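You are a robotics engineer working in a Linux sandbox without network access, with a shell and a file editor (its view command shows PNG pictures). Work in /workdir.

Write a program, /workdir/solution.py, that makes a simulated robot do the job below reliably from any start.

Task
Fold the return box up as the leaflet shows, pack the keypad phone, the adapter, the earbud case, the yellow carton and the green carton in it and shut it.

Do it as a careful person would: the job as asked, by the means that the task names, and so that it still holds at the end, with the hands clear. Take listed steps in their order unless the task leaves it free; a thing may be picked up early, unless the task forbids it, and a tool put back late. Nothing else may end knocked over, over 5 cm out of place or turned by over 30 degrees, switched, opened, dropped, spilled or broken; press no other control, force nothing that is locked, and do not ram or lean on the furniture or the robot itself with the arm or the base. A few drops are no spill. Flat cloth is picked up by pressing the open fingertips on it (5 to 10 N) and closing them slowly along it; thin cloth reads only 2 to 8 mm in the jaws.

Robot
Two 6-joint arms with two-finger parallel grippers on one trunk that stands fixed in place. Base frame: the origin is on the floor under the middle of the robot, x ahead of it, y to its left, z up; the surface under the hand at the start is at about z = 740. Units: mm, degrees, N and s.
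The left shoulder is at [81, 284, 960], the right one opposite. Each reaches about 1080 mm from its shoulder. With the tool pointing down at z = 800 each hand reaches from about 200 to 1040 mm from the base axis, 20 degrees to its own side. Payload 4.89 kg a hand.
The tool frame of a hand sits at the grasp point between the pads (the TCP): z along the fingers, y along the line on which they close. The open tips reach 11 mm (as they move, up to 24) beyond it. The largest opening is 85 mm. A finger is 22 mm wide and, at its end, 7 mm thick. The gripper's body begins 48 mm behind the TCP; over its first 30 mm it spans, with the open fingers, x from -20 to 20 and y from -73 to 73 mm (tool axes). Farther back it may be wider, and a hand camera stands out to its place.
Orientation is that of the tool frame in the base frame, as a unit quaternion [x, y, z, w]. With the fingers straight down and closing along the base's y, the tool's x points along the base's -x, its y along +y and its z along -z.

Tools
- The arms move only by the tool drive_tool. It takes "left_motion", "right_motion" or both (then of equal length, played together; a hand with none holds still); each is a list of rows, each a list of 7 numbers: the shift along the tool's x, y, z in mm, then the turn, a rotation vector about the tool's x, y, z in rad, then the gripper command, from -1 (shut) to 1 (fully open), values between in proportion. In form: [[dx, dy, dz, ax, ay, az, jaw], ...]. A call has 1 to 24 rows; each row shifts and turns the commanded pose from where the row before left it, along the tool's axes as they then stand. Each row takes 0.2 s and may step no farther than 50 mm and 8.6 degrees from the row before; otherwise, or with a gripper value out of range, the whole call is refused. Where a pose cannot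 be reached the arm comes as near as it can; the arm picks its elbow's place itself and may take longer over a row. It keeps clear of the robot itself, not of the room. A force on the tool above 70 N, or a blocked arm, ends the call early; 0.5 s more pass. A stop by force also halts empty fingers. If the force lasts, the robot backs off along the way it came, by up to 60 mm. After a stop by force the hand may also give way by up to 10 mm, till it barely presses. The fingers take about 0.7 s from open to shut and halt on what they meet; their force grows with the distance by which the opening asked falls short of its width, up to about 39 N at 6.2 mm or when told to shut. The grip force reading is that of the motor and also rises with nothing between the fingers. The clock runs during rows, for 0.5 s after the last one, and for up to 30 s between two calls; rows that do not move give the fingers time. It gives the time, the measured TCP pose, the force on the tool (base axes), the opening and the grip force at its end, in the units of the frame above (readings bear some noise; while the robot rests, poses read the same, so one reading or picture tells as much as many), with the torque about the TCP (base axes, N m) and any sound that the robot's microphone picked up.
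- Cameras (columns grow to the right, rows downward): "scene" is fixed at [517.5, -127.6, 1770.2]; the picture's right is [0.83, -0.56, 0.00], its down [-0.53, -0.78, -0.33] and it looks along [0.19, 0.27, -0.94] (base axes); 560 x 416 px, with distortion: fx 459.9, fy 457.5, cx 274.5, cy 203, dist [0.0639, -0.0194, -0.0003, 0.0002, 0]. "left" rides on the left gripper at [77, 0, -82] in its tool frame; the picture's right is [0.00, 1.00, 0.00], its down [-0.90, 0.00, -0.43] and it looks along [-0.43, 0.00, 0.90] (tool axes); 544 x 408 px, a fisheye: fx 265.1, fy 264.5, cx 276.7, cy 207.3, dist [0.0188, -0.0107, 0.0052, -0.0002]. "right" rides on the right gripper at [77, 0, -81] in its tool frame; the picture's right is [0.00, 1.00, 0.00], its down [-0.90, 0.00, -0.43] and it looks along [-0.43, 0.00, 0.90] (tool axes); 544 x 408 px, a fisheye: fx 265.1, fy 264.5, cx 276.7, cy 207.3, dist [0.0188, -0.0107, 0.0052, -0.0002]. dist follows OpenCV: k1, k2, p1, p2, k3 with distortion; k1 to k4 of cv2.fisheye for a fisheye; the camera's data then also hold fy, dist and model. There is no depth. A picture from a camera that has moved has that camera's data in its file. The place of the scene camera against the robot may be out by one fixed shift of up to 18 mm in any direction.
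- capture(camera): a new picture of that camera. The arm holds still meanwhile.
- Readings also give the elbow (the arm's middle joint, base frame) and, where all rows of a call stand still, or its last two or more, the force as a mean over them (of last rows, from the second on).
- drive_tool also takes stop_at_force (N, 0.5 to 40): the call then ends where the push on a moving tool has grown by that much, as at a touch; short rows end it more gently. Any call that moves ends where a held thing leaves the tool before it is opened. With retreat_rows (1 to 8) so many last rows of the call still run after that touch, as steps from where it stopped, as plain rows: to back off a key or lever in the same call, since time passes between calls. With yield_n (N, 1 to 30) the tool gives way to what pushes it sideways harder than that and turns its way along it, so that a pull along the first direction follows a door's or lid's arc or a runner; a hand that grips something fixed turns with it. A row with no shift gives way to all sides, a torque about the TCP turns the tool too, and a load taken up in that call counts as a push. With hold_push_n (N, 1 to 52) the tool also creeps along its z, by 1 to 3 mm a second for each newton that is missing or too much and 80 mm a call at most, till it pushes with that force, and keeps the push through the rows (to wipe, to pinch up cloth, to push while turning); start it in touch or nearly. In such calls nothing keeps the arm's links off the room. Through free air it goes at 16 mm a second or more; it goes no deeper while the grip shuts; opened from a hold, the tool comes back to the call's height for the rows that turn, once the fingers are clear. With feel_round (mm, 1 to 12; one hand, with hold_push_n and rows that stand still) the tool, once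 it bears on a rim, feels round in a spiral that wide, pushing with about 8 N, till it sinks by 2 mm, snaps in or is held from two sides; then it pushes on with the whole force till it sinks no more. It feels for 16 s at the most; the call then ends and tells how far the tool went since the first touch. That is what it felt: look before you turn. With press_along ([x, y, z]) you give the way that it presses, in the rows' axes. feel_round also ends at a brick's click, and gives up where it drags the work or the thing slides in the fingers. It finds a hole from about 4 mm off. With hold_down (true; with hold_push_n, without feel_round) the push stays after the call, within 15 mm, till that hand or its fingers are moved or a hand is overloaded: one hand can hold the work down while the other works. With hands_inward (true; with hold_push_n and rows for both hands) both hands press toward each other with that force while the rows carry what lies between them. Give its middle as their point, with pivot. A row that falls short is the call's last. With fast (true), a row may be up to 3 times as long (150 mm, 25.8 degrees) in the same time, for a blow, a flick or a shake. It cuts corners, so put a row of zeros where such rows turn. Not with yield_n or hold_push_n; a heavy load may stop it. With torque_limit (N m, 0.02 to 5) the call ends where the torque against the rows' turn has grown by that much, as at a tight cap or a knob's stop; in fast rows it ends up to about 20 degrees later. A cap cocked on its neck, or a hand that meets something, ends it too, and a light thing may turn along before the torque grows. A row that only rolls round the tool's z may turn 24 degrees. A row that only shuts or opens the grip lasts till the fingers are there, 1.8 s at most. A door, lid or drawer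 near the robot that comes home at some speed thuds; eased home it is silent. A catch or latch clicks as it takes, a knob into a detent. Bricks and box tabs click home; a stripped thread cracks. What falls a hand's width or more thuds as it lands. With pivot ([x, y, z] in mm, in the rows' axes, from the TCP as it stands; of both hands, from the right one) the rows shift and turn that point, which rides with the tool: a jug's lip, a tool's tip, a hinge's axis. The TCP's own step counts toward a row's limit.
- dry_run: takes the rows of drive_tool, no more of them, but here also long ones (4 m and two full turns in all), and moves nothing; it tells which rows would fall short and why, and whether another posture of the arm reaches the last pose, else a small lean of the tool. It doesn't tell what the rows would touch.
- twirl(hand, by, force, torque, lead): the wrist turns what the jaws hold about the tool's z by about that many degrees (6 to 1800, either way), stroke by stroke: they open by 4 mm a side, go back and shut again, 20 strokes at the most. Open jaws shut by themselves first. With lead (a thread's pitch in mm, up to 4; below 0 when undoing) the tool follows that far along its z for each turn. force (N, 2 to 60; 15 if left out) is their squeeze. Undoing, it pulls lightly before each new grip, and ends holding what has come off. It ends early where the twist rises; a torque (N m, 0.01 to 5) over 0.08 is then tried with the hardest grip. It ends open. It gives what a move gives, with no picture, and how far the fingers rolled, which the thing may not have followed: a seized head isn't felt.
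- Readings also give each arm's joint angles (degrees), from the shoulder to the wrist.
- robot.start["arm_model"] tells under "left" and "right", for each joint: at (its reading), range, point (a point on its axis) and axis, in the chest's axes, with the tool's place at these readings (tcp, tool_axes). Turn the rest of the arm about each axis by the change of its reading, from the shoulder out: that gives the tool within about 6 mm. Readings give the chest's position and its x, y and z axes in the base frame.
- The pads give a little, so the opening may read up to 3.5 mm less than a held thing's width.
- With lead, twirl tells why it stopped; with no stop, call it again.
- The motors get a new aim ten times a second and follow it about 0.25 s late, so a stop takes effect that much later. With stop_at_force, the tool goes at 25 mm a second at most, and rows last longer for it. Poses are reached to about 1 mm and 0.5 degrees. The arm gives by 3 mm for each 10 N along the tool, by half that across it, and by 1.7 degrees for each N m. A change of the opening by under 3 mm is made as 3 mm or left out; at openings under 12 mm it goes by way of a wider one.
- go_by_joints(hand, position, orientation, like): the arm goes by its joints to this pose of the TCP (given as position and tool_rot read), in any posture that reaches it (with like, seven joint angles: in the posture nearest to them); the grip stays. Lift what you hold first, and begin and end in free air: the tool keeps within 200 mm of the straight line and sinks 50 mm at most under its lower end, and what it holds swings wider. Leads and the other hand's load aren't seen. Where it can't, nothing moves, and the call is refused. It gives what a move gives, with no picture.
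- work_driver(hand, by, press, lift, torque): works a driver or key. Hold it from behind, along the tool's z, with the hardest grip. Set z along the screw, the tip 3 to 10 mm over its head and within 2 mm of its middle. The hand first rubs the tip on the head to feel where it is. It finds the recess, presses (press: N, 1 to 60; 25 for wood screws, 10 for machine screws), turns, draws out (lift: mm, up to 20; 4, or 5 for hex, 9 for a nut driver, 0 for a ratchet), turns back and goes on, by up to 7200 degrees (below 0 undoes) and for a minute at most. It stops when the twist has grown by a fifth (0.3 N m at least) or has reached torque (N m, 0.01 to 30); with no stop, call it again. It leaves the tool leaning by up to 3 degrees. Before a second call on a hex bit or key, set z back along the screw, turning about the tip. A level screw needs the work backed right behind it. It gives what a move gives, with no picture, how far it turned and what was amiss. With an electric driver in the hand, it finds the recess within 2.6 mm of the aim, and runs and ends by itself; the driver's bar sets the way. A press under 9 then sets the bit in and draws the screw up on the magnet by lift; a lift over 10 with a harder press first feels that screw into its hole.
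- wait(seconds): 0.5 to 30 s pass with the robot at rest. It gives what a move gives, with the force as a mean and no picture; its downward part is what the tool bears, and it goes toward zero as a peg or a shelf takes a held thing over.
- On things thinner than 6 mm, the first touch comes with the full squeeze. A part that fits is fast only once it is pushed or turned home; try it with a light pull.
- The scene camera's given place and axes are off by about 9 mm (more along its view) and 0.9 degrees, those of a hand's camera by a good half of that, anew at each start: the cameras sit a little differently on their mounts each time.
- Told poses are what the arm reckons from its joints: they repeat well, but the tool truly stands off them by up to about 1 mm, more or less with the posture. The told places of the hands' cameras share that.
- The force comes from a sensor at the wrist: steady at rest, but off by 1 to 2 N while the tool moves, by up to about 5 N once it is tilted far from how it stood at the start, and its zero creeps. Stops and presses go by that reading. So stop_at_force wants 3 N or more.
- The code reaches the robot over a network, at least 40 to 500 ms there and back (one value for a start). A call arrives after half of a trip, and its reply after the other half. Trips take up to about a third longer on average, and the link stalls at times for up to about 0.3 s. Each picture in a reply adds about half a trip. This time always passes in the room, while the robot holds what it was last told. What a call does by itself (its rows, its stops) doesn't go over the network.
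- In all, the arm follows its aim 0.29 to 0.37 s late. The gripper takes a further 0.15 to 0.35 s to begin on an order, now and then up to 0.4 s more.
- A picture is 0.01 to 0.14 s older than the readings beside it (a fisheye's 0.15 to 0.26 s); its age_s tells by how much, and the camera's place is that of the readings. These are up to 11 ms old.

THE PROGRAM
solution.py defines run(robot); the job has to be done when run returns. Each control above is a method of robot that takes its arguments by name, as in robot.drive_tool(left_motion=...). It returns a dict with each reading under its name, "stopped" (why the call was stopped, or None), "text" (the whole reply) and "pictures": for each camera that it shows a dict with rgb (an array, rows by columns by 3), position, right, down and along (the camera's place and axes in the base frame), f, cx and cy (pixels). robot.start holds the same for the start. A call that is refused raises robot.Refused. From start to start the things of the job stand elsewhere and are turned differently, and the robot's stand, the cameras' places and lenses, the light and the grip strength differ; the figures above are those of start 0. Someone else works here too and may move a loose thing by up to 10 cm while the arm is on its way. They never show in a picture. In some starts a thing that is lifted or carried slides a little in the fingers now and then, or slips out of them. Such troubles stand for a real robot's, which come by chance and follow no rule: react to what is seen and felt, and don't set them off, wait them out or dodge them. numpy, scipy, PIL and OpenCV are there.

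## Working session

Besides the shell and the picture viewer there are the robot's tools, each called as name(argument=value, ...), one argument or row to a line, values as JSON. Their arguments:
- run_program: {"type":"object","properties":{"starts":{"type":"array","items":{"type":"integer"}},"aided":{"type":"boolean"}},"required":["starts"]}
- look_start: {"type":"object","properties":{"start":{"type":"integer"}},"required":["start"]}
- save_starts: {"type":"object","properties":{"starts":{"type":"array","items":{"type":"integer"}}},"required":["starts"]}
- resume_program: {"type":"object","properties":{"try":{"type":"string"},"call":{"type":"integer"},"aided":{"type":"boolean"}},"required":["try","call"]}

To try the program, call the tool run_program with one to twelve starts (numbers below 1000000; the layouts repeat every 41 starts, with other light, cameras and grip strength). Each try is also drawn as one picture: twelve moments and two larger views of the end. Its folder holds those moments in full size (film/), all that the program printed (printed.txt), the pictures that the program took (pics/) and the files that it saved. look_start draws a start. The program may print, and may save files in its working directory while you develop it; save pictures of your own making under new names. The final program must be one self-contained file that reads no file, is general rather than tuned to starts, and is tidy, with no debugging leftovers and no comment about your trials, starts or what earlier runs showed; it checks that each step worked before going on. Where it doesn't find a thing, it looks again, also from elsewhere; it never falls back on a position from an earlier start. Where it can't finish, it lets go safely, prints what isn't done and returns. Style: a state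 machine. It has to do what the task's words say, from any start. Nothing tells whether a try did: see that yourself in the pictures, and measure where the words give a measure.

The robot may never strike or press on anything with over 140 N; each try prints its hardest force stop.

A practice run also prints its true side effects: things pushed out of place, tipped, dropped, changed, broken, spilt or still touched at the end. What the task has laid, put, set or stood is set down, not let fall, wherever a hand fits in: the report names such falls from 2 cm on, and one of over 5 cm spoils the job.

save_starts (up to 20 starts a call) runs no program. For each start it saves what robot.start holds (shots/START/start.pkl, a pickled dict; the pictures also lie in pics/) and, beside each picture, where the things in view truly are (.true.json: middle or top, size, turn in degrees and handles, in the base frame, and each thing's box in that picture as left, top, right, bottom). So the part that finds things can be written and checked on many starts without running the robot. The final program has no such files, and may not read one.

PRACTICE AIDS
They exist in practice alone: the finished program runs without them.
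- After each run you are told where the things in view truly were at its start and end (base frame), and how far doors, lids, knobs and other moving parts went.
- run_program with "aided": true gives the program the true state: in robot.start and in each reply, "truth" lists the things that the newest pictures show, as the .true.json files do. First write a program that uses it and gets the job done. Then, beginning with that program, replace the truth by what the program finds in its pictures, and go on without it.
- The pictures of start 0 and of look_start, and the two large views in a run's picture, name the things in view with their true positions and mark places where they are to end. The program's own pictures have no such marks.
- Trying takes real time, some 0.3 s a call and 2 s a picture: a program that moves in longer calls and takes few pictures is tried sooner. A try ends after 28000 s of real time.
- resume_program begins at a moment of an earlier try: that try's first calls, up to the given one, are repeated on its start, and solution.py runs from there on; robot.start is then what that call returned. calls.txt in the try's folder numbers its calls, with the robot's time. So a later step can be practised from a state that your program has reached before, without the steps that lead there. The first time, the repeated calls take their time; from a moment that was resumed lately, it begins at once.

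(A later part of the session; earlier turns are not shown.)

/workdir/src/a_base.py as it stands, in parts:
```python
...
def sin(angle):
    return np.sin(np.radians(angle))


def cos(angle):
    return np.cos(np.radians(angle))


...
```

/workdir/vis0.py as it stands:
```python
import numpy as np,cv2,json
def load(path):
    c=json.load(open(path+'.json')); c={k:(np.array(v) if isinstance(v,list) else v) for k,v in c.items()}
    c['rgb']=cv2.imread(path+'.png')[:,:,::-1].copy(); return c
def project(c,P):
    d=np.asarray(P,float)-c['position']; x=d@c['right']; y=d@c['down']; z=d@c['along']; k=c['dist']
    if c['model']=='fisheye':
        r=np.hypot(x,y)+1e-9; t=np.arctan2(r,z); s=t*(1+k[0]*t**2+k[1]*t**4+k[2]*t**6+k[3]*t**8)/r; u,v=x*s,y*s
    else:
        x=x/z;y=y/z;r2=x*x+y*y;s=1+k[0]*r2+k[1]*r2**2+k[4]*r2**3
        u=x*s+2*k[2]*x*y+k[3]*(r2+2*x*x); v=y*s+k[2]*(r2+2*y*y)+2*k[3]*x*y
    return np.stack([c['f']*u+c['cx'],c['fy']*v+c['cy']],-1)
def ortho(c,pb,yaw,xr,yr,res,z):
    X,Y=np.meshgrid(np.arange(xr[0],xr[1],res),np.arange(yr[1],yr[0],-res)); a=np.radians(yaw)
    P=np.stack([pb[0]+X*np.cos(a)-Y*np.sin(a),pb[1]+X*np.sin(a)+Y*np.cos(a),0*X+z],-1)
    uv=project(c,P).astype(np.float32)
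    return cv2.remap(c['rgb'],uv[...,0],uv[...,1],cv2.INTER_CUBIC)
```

View /workdir/v/a.png

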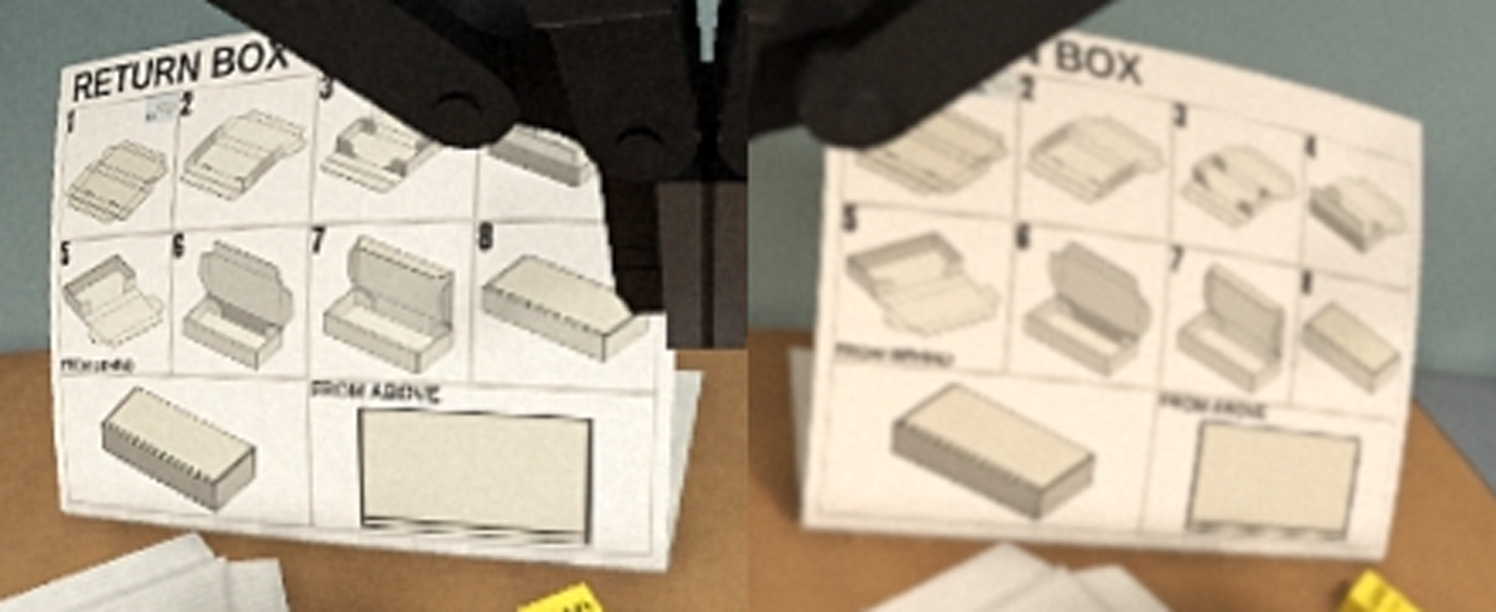

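run_program(
  starts=[2,5,6,13,19,23,30,32],
  aided=true,
)

```text
start 2: the program ran to its end; ended at 25 s after 18 calls; force stops 0; side effects: none; picture: runs/036_start2/film.png
truly, at the start (base frame, mm): return box middle [736.0, -80.0, 741.0], turned -20.0 degrees; keypad phone middle [739.0, -345.0, 748.0], turned 64.0 degrees; return box inside top [736.0, -78.0, 743.0], turned -20.0 degrees; adapter middle [868.0, 232.0, 749.0], turned -111.0 degrees; earbud case middle [793.0, 313.0, 749.0], turned -61.0 degrees; yellow carton middle [628.0, -329.0, 749.0], turned 40.0 degrees; green carton middle [598.0, 134.0, 748.0], turned 171.0 degrees; return box left lid wing middle [666.0, 115.0, 741.0], turned to 0.0 degrees (shut 90.0, open 0.0); return box inner wall middle [692.0, -201.0, 741.0], turned to -0.0 degrees (shut 90.0, open 0.0); return box wall top middle [700.0, -179.0, 741.0], turned to -0.0 degrees (shut 90.0, open 0.0); return box left front ear middle [574.0, -110.0, 741.0], turned to 0.0 degrees (shut 90.0, open 0.0); return box front wall middle [708.0, -156.0, 741.0], turned to -0.0 degrees (shut 90.0, open 0.0); return box left back ear middle [630.0, 44.0, 741.0], turned to 0.0 degrees (shut 90.0, open 0.0); return box left side middle [602.0, -32.0, 741.0], turned to 0.0 degrees (shut 90.0, open 0.0); return box lid flap middle [813.0, 136.0, 741.0], turned to 0.0 degrees (shut 90.0, open 0.0); return box right front ear middle [841.0, -206.0, 741.0], turned to 0.0 degrees (shut 90.0, open 0.0)
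truly, at the end (base frame, mm): return box middle [736.0, -80.0, 741.0], turned -20.0 degrees; keypad phone middle [739.0, -345.0, 748.0], turned 64.0 degrees; return box inside top [736.0, -78.0, 743.0], turned -20.0 degrees; adapter middle [868.0, 232.0, 749.0], turned -111.0 degrees; earbud case middle [793.0, 313.0, 749.0], turned -61.0 degrees; yellow carton middle [628.0, -329.0, 749.0], turned 40.0 degrees; green carton middle [598.0, 134.0, 748.0], turned 171.0 degrees; return box back wall middle [763.0, -3.0, 741.0], turned to -0.0 degrees (shut 90.0, open 0.0); return box left back ear middle [630.0, 44.0, 741.0], turned to 0.0 degrees (shut 90.0, open 0.0); return box left side middle [602.0, -32.0, 741.0], turned to 0.0 degrees (shut 90.0, open 0.0); return box lid middle [789.0, 68.0, 741.0], turned to -0.0 degrees (shut 90.0, open 0.0); return box front wall middle [708.0, -156.0, 741.0], turned to -0.0 degrees (shut 90.0, open 0.0); return box left lid wing middle [666.0, 115.0, 741.0], turned to 0.0 degrees (shut 90.0, open 0.0); return box left front ear middle [574.0, -110.0, 741.0], turned to 0.0 degrees (shut 90.0, open 0.0); return box wall top middle [700.0, -179.0, 741.0], turned to -0.0 degrees (shut 90.0, open 0.0); return box inner wall middle [692.0, -201.0, 741.0], turned to -0.0 degrees (shut 90.0, open 0.0)
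truly, parts that move: return box left lid wing turns from 90 (shut) to 0 (open) degrees: 0 at the start, 0 to 0 on the way, 0 at the end; return box inner wall turns from 90 (shut) to 0 (open) degrees: -0 at the start, -0 to -0 on the way, -0 at the end; return box wall top turns from 90 (shut) to 0 (open) degrees: -0 at the start, -0 to -0 on the way, -0 at the end; return box left front ear turns from 90 (shut) to 0 (open) degrees: 0 at the start, 0 to 0 on the way, 0 at the end; return box front wall turns from 90 (shut) to 0 (open) degrees: -0 at the start, -0 to -0 on the way, -0 at the end; return box left back ear turns from 90 (shut) to 0 (open) degrees: 0 at the start, 0 to 0 on the way, 0 at the end; return box left side turns from 90 (shut) to 0 (open) degrees: 0 at the start, 0 to 0 on the way, 0 at the end; return box lid flap turns from 90 (shut) to 0 (open) degrees: 0 at the start, 0 to 0 on the way, 0 at the end
24.4

start 5: the program ran to its end; ended at 22 s after 18 calls; force stops 0; side effects: none; picture: runs/036_start5/film.png
truly, at the start (base frame, mm): return box middle [723.0, -88.0, 741.0], turned 73.0 degrees; keypad phone middle [717.0, -400.0, 748.0], turned 104.0 degrees; return box inside top [722.0, -88.0, 743.0], turned 73.0 degrees; adapter middle [849.0, 154.0, 749.0], turned -2.0 degrees; earbud case middle [697.0, 159.0, 749.0], turned -93.0 degrees; yellow carton middle [919.0, -292.0, 749.0], turned 19.0 degrees; green carton middle [721.0, 300.0, 748.0], turned -57.0 degrees; return box left back ear middle [605.0, -200.0, 741.0], turned to 0.0 degrees (shut 90.0, open 0.0); return box left lid wing middle [532.0, -168.0, 741.0], turned to 0.0 degrees (shut 90.0, open 0.0); return box left side middle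 [681.0, -224.0, 741.0], turned to 0.0 degrees (shut 90.0, open 0.0); return box left front ear middle [761.0, -248.0, 741.0], turned to 0.0 degrees (shut 90.0, open 0.0); return box back wall middle [645.0, -64.0, 741.0], turned to -0.0 degrees (shut 90.0, open 0.0); return box lid middle [573.0, -42.0, 741.0], turned to -0.0 degrees (shut 90.0, open 0.0); return box lid flap middle [504.0, -21.0, 741.0], turned to -0.0 degrees (shut 90.0, open 0.0); return box right lid wing middle [609.0, 85.0, 741.0], turned to 0.0 degrees (shut 90.0, open 0.0); return box front wall middle [801.0, -112.0, 741.0], turned to -0.0 degrees (shut 90.0, open 0.0)
truly, at the end (base frame, mm): return box middle [723.0, -88.0, 741.0], turned 73.0 degrees; keypad phone middle [717.0, -400.0, 748.0], turned 104.0 degrees; return box inside top [722.0, -88.0, 743.0], turned 73.0 degrees; adapter middle [849.0, 154.0, 749.0], turned -2.0 degrees; earbud case middle [697.0, 159.0, 749.0], turned -93.0 degrees; yellow carton middle [919.0, -292.0, 749.0], turned 19.0 degrees; green carton middle [721.0, 300.0, 748.0], turned -57.0 degrees; return box back wall middle [645.0, -64.0, 741.0], turned to -0.0 degrees (shut 90.0, open 0.0); return box right back ear middle [688.0, 71.0, 741.0], turned to 0.0 degrees (shut 90.0, open 0.0); return box right side middle [765.0, 48.0, 741.0], turned to 0.0 degrees (shut 90.0, open 0.0); return box lid middle [573.0, -42.0, 741.0], turned to -0.0 degrees (shut 90.0, open 0.0); return box front wall middle [801.0, -112.0, 741.0], turned to -0.0 degrees (shut 90.0, open 0.0); return box right lid wing middle [609.0, 85.0, 741.0], turned to 0.0 degrees (shut 90.0, open 0.0); return box right front ear middle [844.0, 23.0, 741.0], turned to -0.0 degrees (shut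 90.0, open 0.0); return box wall top middle [824.0, -119.0, 741.0], turned to -0.0 degrees (shut 90.0, open 0.0); return box inner wall middle [846.0, -126.0, 741.0], turned to -0.0 degrees (shut 90.0, open 0.0)
truly, parts that move: return box left back ear turns from 90 (shut) to 0 (open) degrees: 0 at the start, 0 to 0 on the way, 0 at the end; return box left lid wing turns from 90 (shut) to 0 (open) degrees: 0 at the start, 0 to 0 on the way, 0 at the end; return box left side turns from 90 (shut) to 0 (open) degrees: 0 at the start, 0 to 0 on the way, 0 at the end; return box left front ear turns from 90 (shut) to 0 (open) degrees: 0 at the start, 0 to 0 on the way, 0 at the end; return box back wall turns from 90 (shut) to 0 (open) degrees: -0 at the start, -0 to -0 on the way, -0 at the end; return box lid turns from 90 (shut) to 0 (open) degrees: -0 at the start, -0 to -0 on the way, -0 at the end; return box lid flap turns from 90 (shut) to 0 (open) degrees: -0 at the start, -0 to -0 on the way, -0 at the end; return box right lid wing turns from 90 (shut) to 0 (open) degrees: 0 at the start, 0 to 0 on the way, 0 at the end
22.2

start 6: the program ran to its end; ended at 23 s after 18 calls; force stops 0; side effects: none; picture: runs/036_start6/film.png
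truly, at the start (base frame, mm): return box middle [783.0, 149.0, 741.0], turned -84.0 degrees; keypad phone middle [746.0, -213.0, 748.0], turned -74.0 degrees; return box inside top [784.0, 149.0, 743.0], turned -84.0 degrees; adapter middle [735.0, 386.0, 749.0], turned -86.0 degrees; earbud case middle [773.0, 451.0, 749.0], turned 12.0 degrees; yellow carton middle [865.0, -69.0, 749.0], turned 96.0 degrees; green carton middle [970.0, 429.0, 748.0], turned 98.0 degrees; return box right front ear middle [716.0, -1.0, 741.0], turned to 0.0 degrees (shut 90.0, open 0.0); return box left front ear middle [685.0, 281.0, 741.0], turned to 0.0 degrees (shut 90.0, open 0.0); return box left side middle [767.0, 290.0, 741.0], turned to 0.0 degrees (shut 90.0, open 0.0); return box right side middle [798.0, 8.0, 741.0], turned to 0.0 degrees (shut 90.0, open 0.0); return box inner wall middle [655.0, 135.0, 741.0], turned to -0.0 degrees (shut 90.0, open 0.0); return box wall top middle [678.0, 138.0, 741.0], turned to -0.0 degrees (shut 90.0, open 0.0); return box left back ear middle [847.0, 299.0, 741.0], turned to 0.0 degrees (shut 90.0, open 0.0); return box front wall middle [702.0, 140.0, 741.0], turned to -0.0 degrees (shut 90.0, open 0.0)
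truly, at the end (base frame, mm): return box middle [783.0, 149.0, 741.0], turned -84.0 degrees; keypad phone middle [746.0, -213.0, 748.0], turned -74.0 degrees; return box inside top [784.0, 149.0, 743.0], turned -84.0 degrees; adapter middle [735.0, 386.0, 749.0], turned -86.0 degrees; earbud case middle [773.0, 451.0, 749.0], turned 12.0 degrees; yellow carton middle [865.0, -69.0, 749.0], turned 96.0 degrees; green carton middle [970.0, 429.0, 748.0], turned 98.0 degrees; return box right front ear middle [716.0, -1.0, 741.0], turned to 0.0 degrees (shut 90.0, open 0.0); return box right side middle [798.0, 8.0, 741.0], turned to 0.0 degrees (shut 90.0, open 0.0); return box left front ear middle [685.0, 281.0, 741.0], turned to 0.0 degrees (shut 90.0, open 0.0); return box wall top middle [678.0, 138.0, 741.0], turned to -0.0 degrees (shut 90.0, open 0.0); return box front wall middle [702.0, 140.0, 741.0], turned to -0.0 degrees (shut 90.0, open 0.0); return box inner wall middle [655.0, 135.0, 741.0], turned to -0.0 degrees (shut 90.0, open 0.0); return box right back ear middle [878.0, 17.0, 741.0], turned to 0.0 degrees (shut 90.0, open 0.0); return box left side middle [767.0, 290.0, 741.0], turned to 0.0 degrees (shut 90.0, open 0.0); return box back wall middle [863.0, 158.0, 741.0], turned to -0.0 degrees (shut 90.0, open 0.0)
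truly, parts that move: return box right front ear turns from 90 (shut) to 0 (open) degrees: 0 at the start, 0 to 0 on the way, 0 at the end; return box left front ear turns from 90 (shut) to 0 (open) degrees: 0 at the start, 0 to 0 on the way, 0 at the end; return box left side turns from 90 (shut) to 0 (open) degrees: 0 at the start, 0 to 0 on the way, 0 at the end; return box right side turns from 90 (shut) to 0 (open) degrees: 0 at the start, 0 to 0 on the way, 0 at the end; return box inner wall turns from 90 (shut) to 0 (open) degrees: -0 at the start, -0 to -0 on the way, -0 at the end; return box wall top turns from 90 (shut) to 0 (open) degrees: -0 at the start, -0 to -0 on the way, -0 at the end; return box left back ear turns from 90 (shut) to 0 (open) degrees: 0 at the start, 0 to 0 on the way, 0 at the end; return box front wall turns from 90 (shut) to 0 (open) degrees: -0 at the start, -0 to -0 on the way, -0 at the end
23.2

start 13: the program ran to its end; ended at 26 s after 18 calls; force stops 0; side effects: none; picture: runs/036_start13/film.png
truly, at the start (base frame, mm): return box middle [639.0, -25.0, 741.0], turned 120.0 degrees; keypad phone middle [560.0, -276.0, 748.0], turned -67.0 degrees; return box inside top [637.0, -26.0, 743.0], turned 120.0 degrees; adapter middle [798.0, 176.0, 749.0], turned -131.0 degrees; earbud case middle [716.0, 250.0, 749.0], turned 1.0 degrees; yellow carton middle [726.0, -275.0, 749.0], turned -172.0 degrees; green carton middle [549.0, 192.0, 748.0], turned 76.0 degrees; return box left back ear middle [638.0, -188.0, 741.0], turned to 0.0 degrees (shut 90.0, open 0.0); return box left lid wing middle [565.0, -219.0, 741.0], turned to 0.0 degrees (shut 90.0, open 0.0); return box left side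 middle [709.0, -149.0, 741.0], turned to 0.0 degrees (shut 90.0, open 0.0); return box left front ear middle [781.0, -108.0, 741.0], turned to -0.0 degrees (shut 90.0, open 0.0); return box right front ear middle [641.0, 139.0, 741.0], turned to 0.0 degrees (shut 90.0, open 0.0); return box right side middle [568.0, 99.0, 741.0], turned to 0.0 degrees (shut 90.0, open 0.0); return box back wall middle [568.0, -65.0, 741.0], turned to -0.0 degrees (shut 90.0, open 0.0); return box lid middle [502.0, -102.0, 741.0], turned to -0.0 degrees (shut 90.0, open 0.0); return box right back ear middle [499.0, 59.0, 741.0], turned to 0.0 degrees (shut 90.0, open 0.0)
truly, at the end (base frame, mm): return box middle [639.0, -25.0, 741.0], turned 120.0 degrees; keypad phone middle [560.0, -276.0, 748.0], turned -67.0 degrees; return box inside top [637.0, -26.0, 743.0], turned 120.0 degrees; adapter middle [798.0, 176.0, 749.0], turned -131.0 degrees; earbud case middle [716.0, 250.0, 749.0], turned 1.0 degrees; yellow carton middle [726.0, -275.0, 749.0], turned -172.0 degrees; green carton middle [549.0, 192.0, 748.0], turned 76.0 degrees; return box front wall middle [709.0, 15.0, 741.0], turned to -0.0 degrees (shut 90.0, open 0.0); return box wall top middle [730.0, 27.0, 741.0], turned to -0.0 degrees (shut 90.0, open 0.0); return box inner wall middle [750.0, 38.0, 741.0], turned to -0.0 degrees (shut 90.0, open 0.0); return box left front ear middle [781.0, -108.0, 741.0], turned to -0.0 degrees (shut 90.0, open 0.0); return box left side middle [709.0, -149.0, 741.0], turned to 0.0 degrees (shut 90.0, open 0.0); return box back wall middle [568.0, -65.0, 741.0], turned to -0.0 degrees (shut 90.0, open 0.0); return box right front ear middle [641.0, 139.0, 741.0], turned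 to 0.0 degrees (shut 90.0, open 0.0); return box right side middle [568.0, 99.0, 741.0], turned to 0.0 degrees (shut 90.0, open 0.0); return box left back ear middle [638.0, -188.0, 741.0], turned to 0.0 degrees (shut 90.0, open 0.0)
truly, parts that move: return box left back ear turns from 90 (shut) to 0 (open) degrees: 0 at the start, 0 to 0 on the way, 0 at the end; return box left lid wing turns from 90 (shut) to 0 (open) degrees: 0 at the start, 0 to 0 on the way, 0 at the end; return box left side turns from 90 (shut) to 0 (open) degrees: 0 at the start, 0 to 0 on the way, 0 at the end; return box left front ear turns from 90 (shut) to 0 (open) degrees: -0 at the start, -0 to -0 on the way, -0 at the end; return box right front ear turns from 90 (shut) to 0 (open) degrees: 0 at the start, 0 to 0 on the way, 0 at the end; return box right side turns from 90 (shut) to 0 (open) degrees: 0 at the start, 0 to 0 on the way, 0 at the end; return box back wall turns from 90 (shut) to 0 (open) degrees: -0 at the start, -0 to -0 on the way, -0 at the end; return box lid turns from 90 (shut) to 0 (open) degrees: -0 at the start, -0 to -0 on the way, -0 at the end
25.2

start 19: the program ran to its end; ended at 22 s after 18 calls; force stops 0; side effects: none; picture: runs/036_start19/film.png
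truly, at the start (base frame, mm): return box middle [783.0, -90.0, 741.0], turned -88.0 degrees; keypad phone middle [716.0, -331.0, 748.0], turned -85.0 degrees; return box inside top [784.0, -90.0, 743.0], turned -88.0 degrees; adapter middle [1046.0, 118.0, 749.0], turned -92.0 degrees; earbud case middle [854.0, 160.0, 749.0], turned -159.0 degrees; yellow carton middle [843.0, -455.0, 749.0], turned -117.0 degrees; green carton middle [683.0, 147.0, 748.0], turned -122.0 degrees; return box left front ear middle [694.0, 49.0, 741.0], turned to 0.0 degrees (shut 90.0, open 0.0); return box right front ear middle [705.0, -235.0, 741.0], turned to 0.0 degrees (shut 90.0, open 0.0); return box left side middle [777.0, 52.0, 741.0], turned to 0.0 degrees (shut 90.0, open 0.0); return box right side middle [788.0, -232.0, 741.0], turned to 0.0 degrees (shut 90.0, open 0.0); return box left back ear middle [858.0, 55.0, 741.0], turned to 0.0 degrees (shut 90.0, open 0.0); return box inner wall middle [654.0, -95.0, 741.0], turned to -0.0 degrees (shut 90.0, open 0.0); return box wall top middle [678.0, -94.0, 741.0], turned to -0.0 degrees (shut 90.0, open 0.0); return box right back ear middle [869.0, -229.0, 741.0], turned to 0.0 degrees (shut 90.0, open 0.0); return box front wall middle [701.0, -93.0, 741.0], turned to -0.0 degrees (shut 90.0, open 0.0)
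truly, at the end (base frame, mm): return box middle [783.0, -90.0, 741.0], turned -88.0 degrees; keypad phone middle [716.0, -331.0, 748.0], turned -85.0 degrees; return box inside top [784.0, -90.0, 743.0], turned -88.0 degrees; adapter middle [1046.0, 118.0, 749.0], turned -92.0 degrees; earbud case middle [854.0, 160.0, 749.0], turned -159.0 degrees; yellow carton middle [843.0, -455.0, 749.0], turned -117.0 degrees; green carton middle [683.0, 147.0, 748.0], turned -122.0 degrees; return box left front ear middle [694.0, 49.0, 741.0], turned to 0.0 degrees (shut 90.0, open 0.0); return box front wall middle [701.0, -93.0, 741.0], turned to -0.0 degrees (shut 90.0, open 0.0); return box wall top middle [678.0, -94.0, 741.0], turned to -0.0 degrees (shut 90.0, open 0.0); return box inner wall middle [654.0, -95.0, 741.0], turned to -0.0 degrees (shut 90.0, open 0.0); return box left side middle [777.0, 52.0, 741.0], turned to 0.0 degrees (shut 90.0, open 0.0); return box left back ear middle [858.0, 55.0, 741.0], turned to 0.0 degrees (shut 90.0, open 0.0); return box back wall middle [864.0, -87.0, 741.0], turned to -0.0 degrees (shut 90.0, open 0.0); return box right front ear middle [705.0, -235.0, 741.0], turned to 0.0 degrees (shut 90.0, open 0.0); return box right side middle [788.0, -232.0, 741.0], turned to 0.0 degrees (shut 90.0, open 0.0)
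truly, parts that move: return box left front ear turns from 90 (shut) to 0 (open) degrees: 0 at the start, 0 to 0 on the way, 0 at the end; return box right front ear turns from 90 (shut) to 0 (open) degrees: 0 at the start, 0 to 0 on the way, 0 at the end; return box left side turns from 90 (shut) to 0 (open) degrees: 0 at the start, 0 to 0 on the way, 0 at the end; return box right side turns from 90 (shut) to 0 (open) degrees: 0 at the start, 0 to 0 on the way, 0 at the end; return box left back ear turns from 90 (shut) to 0 (open) degrees: 0 at the start, 0 to 0 on the way, 0 at the end; return box inner wall turns from 90 (shut) to 0 (open) degrees: -0 at the start, -0 to -0 on the way, -0 at the end; return box wall top turns from 90 (shut) to 0 (open) degrees: -0 at the start, -0 to -0 on the way, -0 at the end; return box right back ear turns from 90 (shut) to 0 (open) degrees: 0 at the start, 0 to 0 on the way, 0 at the end
22.2

start 23: the program ran to its end; ended at 29 s after 18 calls; force stops 0; side effects: none; picture: runs/036_start23/film.png
truly, at the start (base frame, mm): return box middle [821.0, 37.0, 741.0], turned 106.0 degrees; keypad phone middle [808.0, -225.0, 748.0], turned -76.0 degrees; return box inside top [820.0, 36.0, 743.0], turned 106.0 degrees; adapter middle [930.0, 263.0, 749.0], turned 68.0 degrees; earbud case middle [899.0, 343.0, 749.0], turned 87.0 degrees; yellow carton middle [1048.0, -183.0, 749.0], turned 115.0 degrees; green carton middle [764.0, 257.0, 748.0], turned 155.0 degrees; return box lid flap middle [602.0, -27.0, 741.0], turned to 0.0 degrees (shut 90.0, open 0.0); return box left lid wing middle [705.0, -135.0, 741.0], turned to 0.0 degrees (shut 90.0, open 0.0); return box lid middle [670.0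, -7.0, 741.0], turned to 0.0 degrees (shut 90.0, open 0.0); return box left back ear middle [784.0, -122.0, 741.0], turned to 0.0 degrees (shut 90.0, open 0.0); return box back wall middle [743.0, 14.0, 741.0], turned to -0.0 degrees (shut 90.0, open 0.0); return box right side middle [782.0, 173.0, 741.0], turned to 0.0 degrees (shut 90.0, open 0.0); return box right lid wing middle [631.0, 119.0, 741.0], turned to 0.0 degrees (shut 90.0, open 0.0); return box right back ear middle [704.0, 150.0, 741.0], turned to 0.0 degrees (shut 90.0, open 0.0); return box right front ear middle [861.0, 196.0, 741.0], turned to 0.0 degrees (shut 90.0, open 0.0)
truly, at the end (base frame, mm): return box middle [821.0, 37.0, 741.0], turned 106.0 degrees; keypad phone middle [808.0, -225.0, 748.0], turned -76.0 degrees; return box inside top [820.0, 36.0, 743.0], turned 106.0 degrees; adapter middle [930.0, 263.0, 749.0], turned 68.0 degrees; earbud case middle [899.0, 343.0, 749.0], turned 87.0 degrees; yellow carton middle [1048.0, -183.0, 749.0], turned 115.0 degrees; green carton middle [764.0, 257.0, 748.0], turned 155.0 degrees; return box lid middle [670.0, -7.0, 741.0], turned to 0.0 degrees (shut 90.0, open 0.0); return box back wall middle [743.0, 14.0, 741.0], turned to -0.0 degrees (shut 90.0, open 0.0); return box lid flap middle [602.0, -27.0, 741.0], turned to 0.0 degrees (shut 90.0, open 0.0); return box left lid wing middle [705.0, -135.0, 741.0], turned to 0.0 degrees (shut 90.0, open 0.0); return box left back ear middle [784.0, -122.0, 741.0], turned to 0.0 degrees (shut 90.0, open 0.0); return box right lid wing middle [631.0, 119.0, 741.0], turned to 0.0 degrees (shut 90.0, open 0.0); return box right back ear middle [704.0, 150.0, 741.0], turned to 0.0 degrees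 (shut 90.0, open 0.0); return box left side middle [861.0, -100.0, 741.0], turned to 0.0 degrees (shut 90.0, open 0.0); return box right side middle [782.0, 173.0, 741.0], turned to 0.0 degrees (shut 90.0, open 0.0)
truly, parts that move: return box lid flap turns from 90 (shut) to 0 (open) degrees: 0 at the start, 0 to 0 on the way, 0 at the end; return box left lid wing turns from 90 (shut) to 0 (open) degrees: 0 at the start, 0 to 0 on the way, 0 at the end; return box lid turns from 90 (shut) to 0 (open) degrees: 0 at the start, 0 to 0 on the way, 0 at the end; return box left back ear turns from 90 (shut) to 0 (open) degrees: 0 at the start, 0 to 0 on the way, 0 at the end; return box back wall turns from 90 (shut) to 0 (open) degrees: -0 at the start, -0 to -0 on the way, -0 at the end; return box right side turns from 90 (shut) to 0 (open) degrees: 0 at the start, 0 to 0 on the way, 0 at the end; return box right lid wing turns from 90 (shut) to 0 (open) degrees: 0 at the start, 0 to 0 on the way, 0 at the end; return box right back ear turns from 90 (shut) to 0 (open) degrees: 0 at the start, 0 to 0 on the way, 0 at the end
28.7

start 30: the program ran to its end; ended at 31 s after 18 calls; force stops 0; side effects: none; picture: runs/036_start30/film.png
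truly, at the start (base frame, mm): return box middle [620.0, -64.0, 741.0], turned -104.0 degrees; keypad phone middle [695.0, -329.0, 748.0], turned -70.0 degrees; return box inside top [621.0, -65.0, 743.0], turned -104.0 degrees; adapter middle [687.0, 151.0, 749.0], turned -57.0 degrees; earbud case middle [677.0, 225.0, 749.0], turned -26.0 degrees; yellow carton middle [631.0, -439.0, 749.0], turned 86.0 degrees; green carton middle [799.0, 112.0, 748.0], turned -153.0 degrees; return box left side middle [653.0, 74.0, 741.0], turned to 0.0 degrees (shut 90.0, open 0.0); return box left front ear middle [572.0, 93.0, 741.0], turned to 0.0 degrees (shut 90.0, open 0.0); return box left back ear middle [731.0, 55.0, 741.0], turned to 0.0 degrees (shut 90.0, open 0.0); return box right side middle [586.0, -203.0, 741.0], turned to 0.0 degrees (shut 90.0, open 0.0); return box left lid wing middle [806.0, 26.0, 741.0], turned to 0.0 degrees (shut 90.0, open 0.0); return box right front ear middle [506.0, -183.0, 741.0], turned to 0.0 degrees (shut 90.0, open 0.0); return box right back ear middle [665.0, -221.0, 741.0], turned to 0.0 degrees (shut 90.0, open 0.0); return box front wall middle [541.0, -45.0, 741.0], turned to -0.0 degrees (shut 90.0, open 0.0); return box wall top middle [517.0, -40.0, 741.0], turned to -0.0 degrees (shut 90.0, open 0.0)
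truly, at the end (base frame, mm): return box middle [620.0, -64.0, 741.0], turned -104.0 degrees; keypad phone middle [695.0, -329.0, 748.0], turned -70.0 degrees; return box inside top [621.0, -65.0, 743.0], turned -104.0 degrees; adapter middle [687.0, 151.0, 749.0], turned -57.0 degrees; earbud case middle [677.0, 225.0, 749.0], turned -26.0 degrees; yellow carton middle [631.0, -439.0, 749.0], turned 86.0 degrees; green carton middle [799.0, 112.0, 748.0], turned -153.0 degrees; return box back wall middle [699.0, -83.0, 741.0], turned to -0.0 degrees (shut 90.0, open 0.0); return box left back ear middle [731.0, 55.0, 741.0], turned to 0.0 degrees (shut 90.0, open 0.0); return box left side middle [653.0, 74.0, 741.0], turned to 0.0 degrees (shut 90.0, open 0.0); return box lid middle [772.0, -101.0, 741.0], turned to -0.0 degrees (shut 90.0, open 0.0); return box left lid wing middle [806.0, 26.0, 741.0], turned to 0.0 degrees (shut 90.0, open 0.0); return box front wall middle [541.0, -45.0, 741.0], turned to -0.0 degrees (shut 90.0, open 0.0); return box left front ear middle [572.0, 93.0, 741.0], turned to 0.0 degrees (shut 90.0, open 0.0); return box lid flap middle [842.0, -118.0, 741.0], turned to 0.0 degrees (shut 90.0, open 0.0); return box wall top middle [517.0, -40.0, 741.0], turned to -0.0 degrees (shut 90.0, open 0.0)
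truly, parts that move: return box left side turns from 90 (shut) to 0 (open) degrees: 0 at the start, 0 to 0 on the way, 0 at the end; return box left front ear turns from 90 (shut) to 0 (open) degrees: 0 at the start, 0 to 0 on the way, 0 at the end; return box left back ear turns from 90 (shut) to 0 (open) degrees: 0 at the start, 0 to 0 on the way, 0 at the end; return box right side turns from 90 (shut) to 0 (open) degrees: 0 at the start, 0 to 0 on the way, 0 at the end; return box left lid wing turns from 90 (shut) to 0 (open) degrees: 0 at the start, 0 to 0 on the way, 0 at the end; return box right front ear turns from 90 (shut) to 0 (open) degrees: 0 at the start, 0 to 0 on the way, 0 at the end; return box right back ear turns from 90 (shut) to 0 (open) degrees: 0 at the start, 0 to 0 on the way, 0 at the end; return box front wall turns from 90 (shut) to 0 (open) degrees: -0 at the start, -0 to -0 on the way, -0 at the end
29.9

start 32: the program ran to its end; ended at 21 s after 18 calls; force stops 0; side effects: none; picture: runs/036_start32/film.png
truly, at the start (base frame, mm): return box middle [775.0, -87.0, 741.0], turned -87.0 degrees; keypad phone middle [681.0, -302.0, 748.0], turned 166.0 degrees; return box inside top [777.0, -87.0, 743.0], turned -87.0 degrees; adapter middle [834.0, 284.0, 749.0], turned 14.0 degrees; earbud case middle [773.0, 188.0, 749.0], turned -149.0 degrees; yellow carton middle [988.0, -294.0, 749.0], turned 43.0 degrees; green carton middle [999.0, 141.0, 748.0], turned 115.0 degrees; return box right front ear middle [701.0, -234.0, 741.0], turned to 0.0 degrees (shut 90.0, open 0.0); return box left front ear middle [685.0, 50.0, 741.0], turned to 0.0 degrees (shut 90.0, open 0.0); return box right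 side middle [784.0, -229.0, 741.0], turned to 0.0 degrees (shut 90.0, open 0.0); return box inner wall middle [647.0, -95.0, 741.0], turned to -0.0 degrees (shut 90.0, open 0.0); return box wall top middle [671.0, -93.0, 741.0], turned to -0.0 degrees (shut 90.0, open 0.0); return box front wall middle [694.0, -92.0, 741.0], turned to -0.0 degrees (shut 90.0, open 0.0); return box left side middle [767.0, 55.0, 741.0], turned to 0.0 degrees (shut 90.0, open 0.0); return box right back ear middle [864.0, -224.0, 741.0], turned to 0.0 degrees (shut 90.0, open 0.0); return box left back ear middle [848.0, 59.0, 741.0], turned to 0.0 degrees (shut 90.0, open 0.0)
truly, at the end (base frame, mm): return box middle [775.0, -87.0, 741.0], turned -87.0 degrees; keypad phone middle [681.0, -302.0, 748.0], turned 166.0 degrees; return box inside top [777.0, -87.0, 743.0], turned -87.0 degrees; adapter middle [834.0, 284.0, 749.0], turned 14.0 degrees; earbud case middle [773.0, 188.0, 749.0], turned -149.0 degrees; yellow carton middle [988.0, -294.0, 749.0], turned 43.0 degrees; green carton middle [999.0, 141.0, 748.0], turned 115.0 degrees; return box left front ear middle [685.0, 50.0, 741.0], turned to 0.0 degrees (shut 90.0, open 0.0); return box front wall middle [694.0, -92.0, 741.0], turned to -0.0 degrees (shut 90.0, open 0.0); return box wall top middle [671.0, -93.0, 741.0], turned to -0.0 degrees (shut 90.0, open 0.0); return box inner wall middle [647.0, -95.0, 741.0], turned to -0.0 degrees (shut 90.0, open 0.0); return box left side middle [767.0, 55.0, 741.0], turned to 0.0 degrees (shut 90.0, open 0.0); return box left back ear middle [848.0, 59.0, 741.0], turned to 0.0 degrees (shut 90.0, open 0.0); return box back wall middle [857.0, -83.0, 741.0], turned to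 -0.0 degrees (shut 90.0, open 0.0); return box right front ear middle [701.0, -234.0, 741.0], turned to 0.0 degrees (shut 90.0, open 0.0); return box right side middle [784.0, -229.0, 741.0], turned to 0.0 degrees (shut 90.0, open 0.0)
truly, parts that move: return box right front ear turns from 90 (shut) to 0 (open) degrees: 0 at the start, 0 to 0 on the way, 0 at the end; return box left front ear turns from 90 (shut) to 0 (open) degrees: 0 at the start, 0 to 0 on the way, 0 at the end; return box right side turns from 90 (shut) to 0 (open) degrees: 0 at the start, 0 to 0 on the way, 0 at the end; return box inner wall turns from 90 (shut) to 0 (open) degrees: -0 at the start, -0 to -0 on the way, -0 at the end; return box wall top turns from 90 (shut) to 0 (open) degrees: -0 at the start, -0 to -0 on the way, -0 at the end; return box front wall turns from 90 (shut) to 0 (open) degrees: -0 at the start, -0 to -0 on the way, -0 at the end; return box left side turns from 90 (shut) to 0 (open) degrees: 0 at the start, 0 to 0 on the way, 0 at the end; return box right back ear turns from 90 (shut) to 0 (open) degrees: 0 at the start, 0 to 0 on the way, 0 at the end
21.0
```

```bash
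cd /workdir && cat > col.py <<'E'
import numpy as np,cv2,json,glob,pickle
from vis0 import *
import matplotlib; matplotlib.use('Agg')
E
python - <<'E'
import numpy as np,cv2,json,glob,pickle,sys
sys.path.insert(0,'/workdir')
from vis0 import *
np.set_printoptions(precision=2,suppress=True,linewidth=200)
S={}
def add(c,things):
    rgb=c['rgb'].astype(float)+4
    L=np.log(rgb); a=L[...,0]-L[...,1]; b=L[...,1]-L[...,2]; v=L.mean(-1)
    m=(a>.2)&(a<.65)&(b>.25)&(b<1.1)&(rgb[...,0]>60)
    if m.sum()<2000: return
    t=np.array([np.median(a[m]),np.median(b[m]),np.median(v[m])]); S.setdefault('table',[]).append(t)
    S.setdefault('tablespread',[]).append([np.percentile(abs(a[m]-t[0]),95),np.percentile(abs(b[m]-t[1]),95),np.percentile(v[m]-t[2],2)])
    for th in things:
        if 'size' in th and 'centre' in th and 'box' in th:
            sx,sy,sz=th['size']; y=np.radians(th['yaw']); g=np.stack(np.meshgrid(np.linspace(-.35,.35,7)*sx,np.linspace(-.35,.35,7)*sy),-1).reshape(-1,2)
            P=np.c_[g@np.array([[np.cos(y),np.sin(y)],[-np.sin(y),np.cos(y)]])+th['centre'][:2],np.full(49,740+sz)]
            uv=project(c,P).round().astype(int)
            if uv.min()<5 or uv[:,0].max()>=rgb.shape[1]-5 or uv[:,1].max()>=rgb.shape[0]-5: continue
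            if c['model']=='fisheye' and (uv[:,1].max()>235 or np.hypot(*(uv-[272,204]).T).max()>270): continue
            f=np.c_[a,].shape
            x=np.array([np.median(z[uv[:,1],uv[:,0]]) for z in (a,b,v)])
            S.setdefault(th['name'],[]).append(x-t)
for d in sorted(glob.glob('runs/03[56]*')):
    for v in pickle.load(open(d+'/survey.pkl','rb')):
        c={k:(np.array(x) if isinstance(x,list) else x) for k,x in v['pic'].items()}; add(c,v['truth'])
for f in glob.glob('shots/*/pics/*t.true.json'):
    add(load(f[:-10]),json.load(open(f))['things'])
for k,v in S.items():
    v=np.array(v); print(k,len(v),*[np.percentile(v[:,i],[0,5,50,95,100]) for i in range(3)])
E
```

```text
table 176 [0.2  0.22 0.24 0.31 0.34] [0.33 0.34 0.38 0.44 0.49] [4.38 4.48 4.7  4.88 4.99]
tablespread 176 [0.01 0.02 0.03 0.04 0.05] [0.02 0.03 0.05 0.07 0.1 ] [-0.99 -0.87 -0.57 -0.34 -0.26]
green carton 37 [-1.16 -1.13 -0.88 -0.59 -0.52] [-0.08 -0.06  0.04  0.13  0.13] [-0.66 -0.29 -0.02  0.22  0.29]
keypad phone 37 [-0.47 -0.45 -0.35 -0.32 -0.32] [-0.8  -0.59 -0.48 -0.42 -0.42] [-0.9  -0.5   0.08  0.35  0.4 ]
adapter 22 [-0.3  -0.3  -0.29 -0.21 -0.05] [-0.44 -0.43 -0.41 -0.39 -0.13] [-1.5  -1.21 -0.68 -0.45 -0.22]
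yellow carton 14 [-0.26 -0.25 -0.21 -0.13 -0.12] [0.09 0.15 0.54 0.9  1.07] [-0.19 -0.17  0.44  0.66  0.66]
earbud case 26 [0.   0.03 0.09 0.12 0.12] [-0.54 -0.53 -0.52 -0.49 -0.48] [-0.01  0.32  0.61  0.68  0.73]
return box 24 [-0.32 -0.29 -0.27 -0.25 -0.25] [-0.36 -0.36 -0.35 -0.34 -0.33] [-0.25 -0.1   0.37  0.7   0.78]
```

```bash
cd /workdir && python - <<'E'
import numpy as np,cv2,glob,pickle
ims=[]
for d in sorted(glob.glob('runs/036*')):
    o=pickle.load(open(d+'/survey.pkl','rb'))
    ims.append(np.vstack([cv2.resize(cv2.rotate(o[i]['pic']['rgb'][:,:,::-1].copy(),cv2.ROTATE_180),None,fx=.7,fy=.7,interpolation=cv2.INTER_AREA) for i in (0,7)]))
cv2.imwrite('v/a.png',np.vstack([np.hstack(ims[:4]),np.hstack(ims[4:])]))
E
```

```text
(no output)
```

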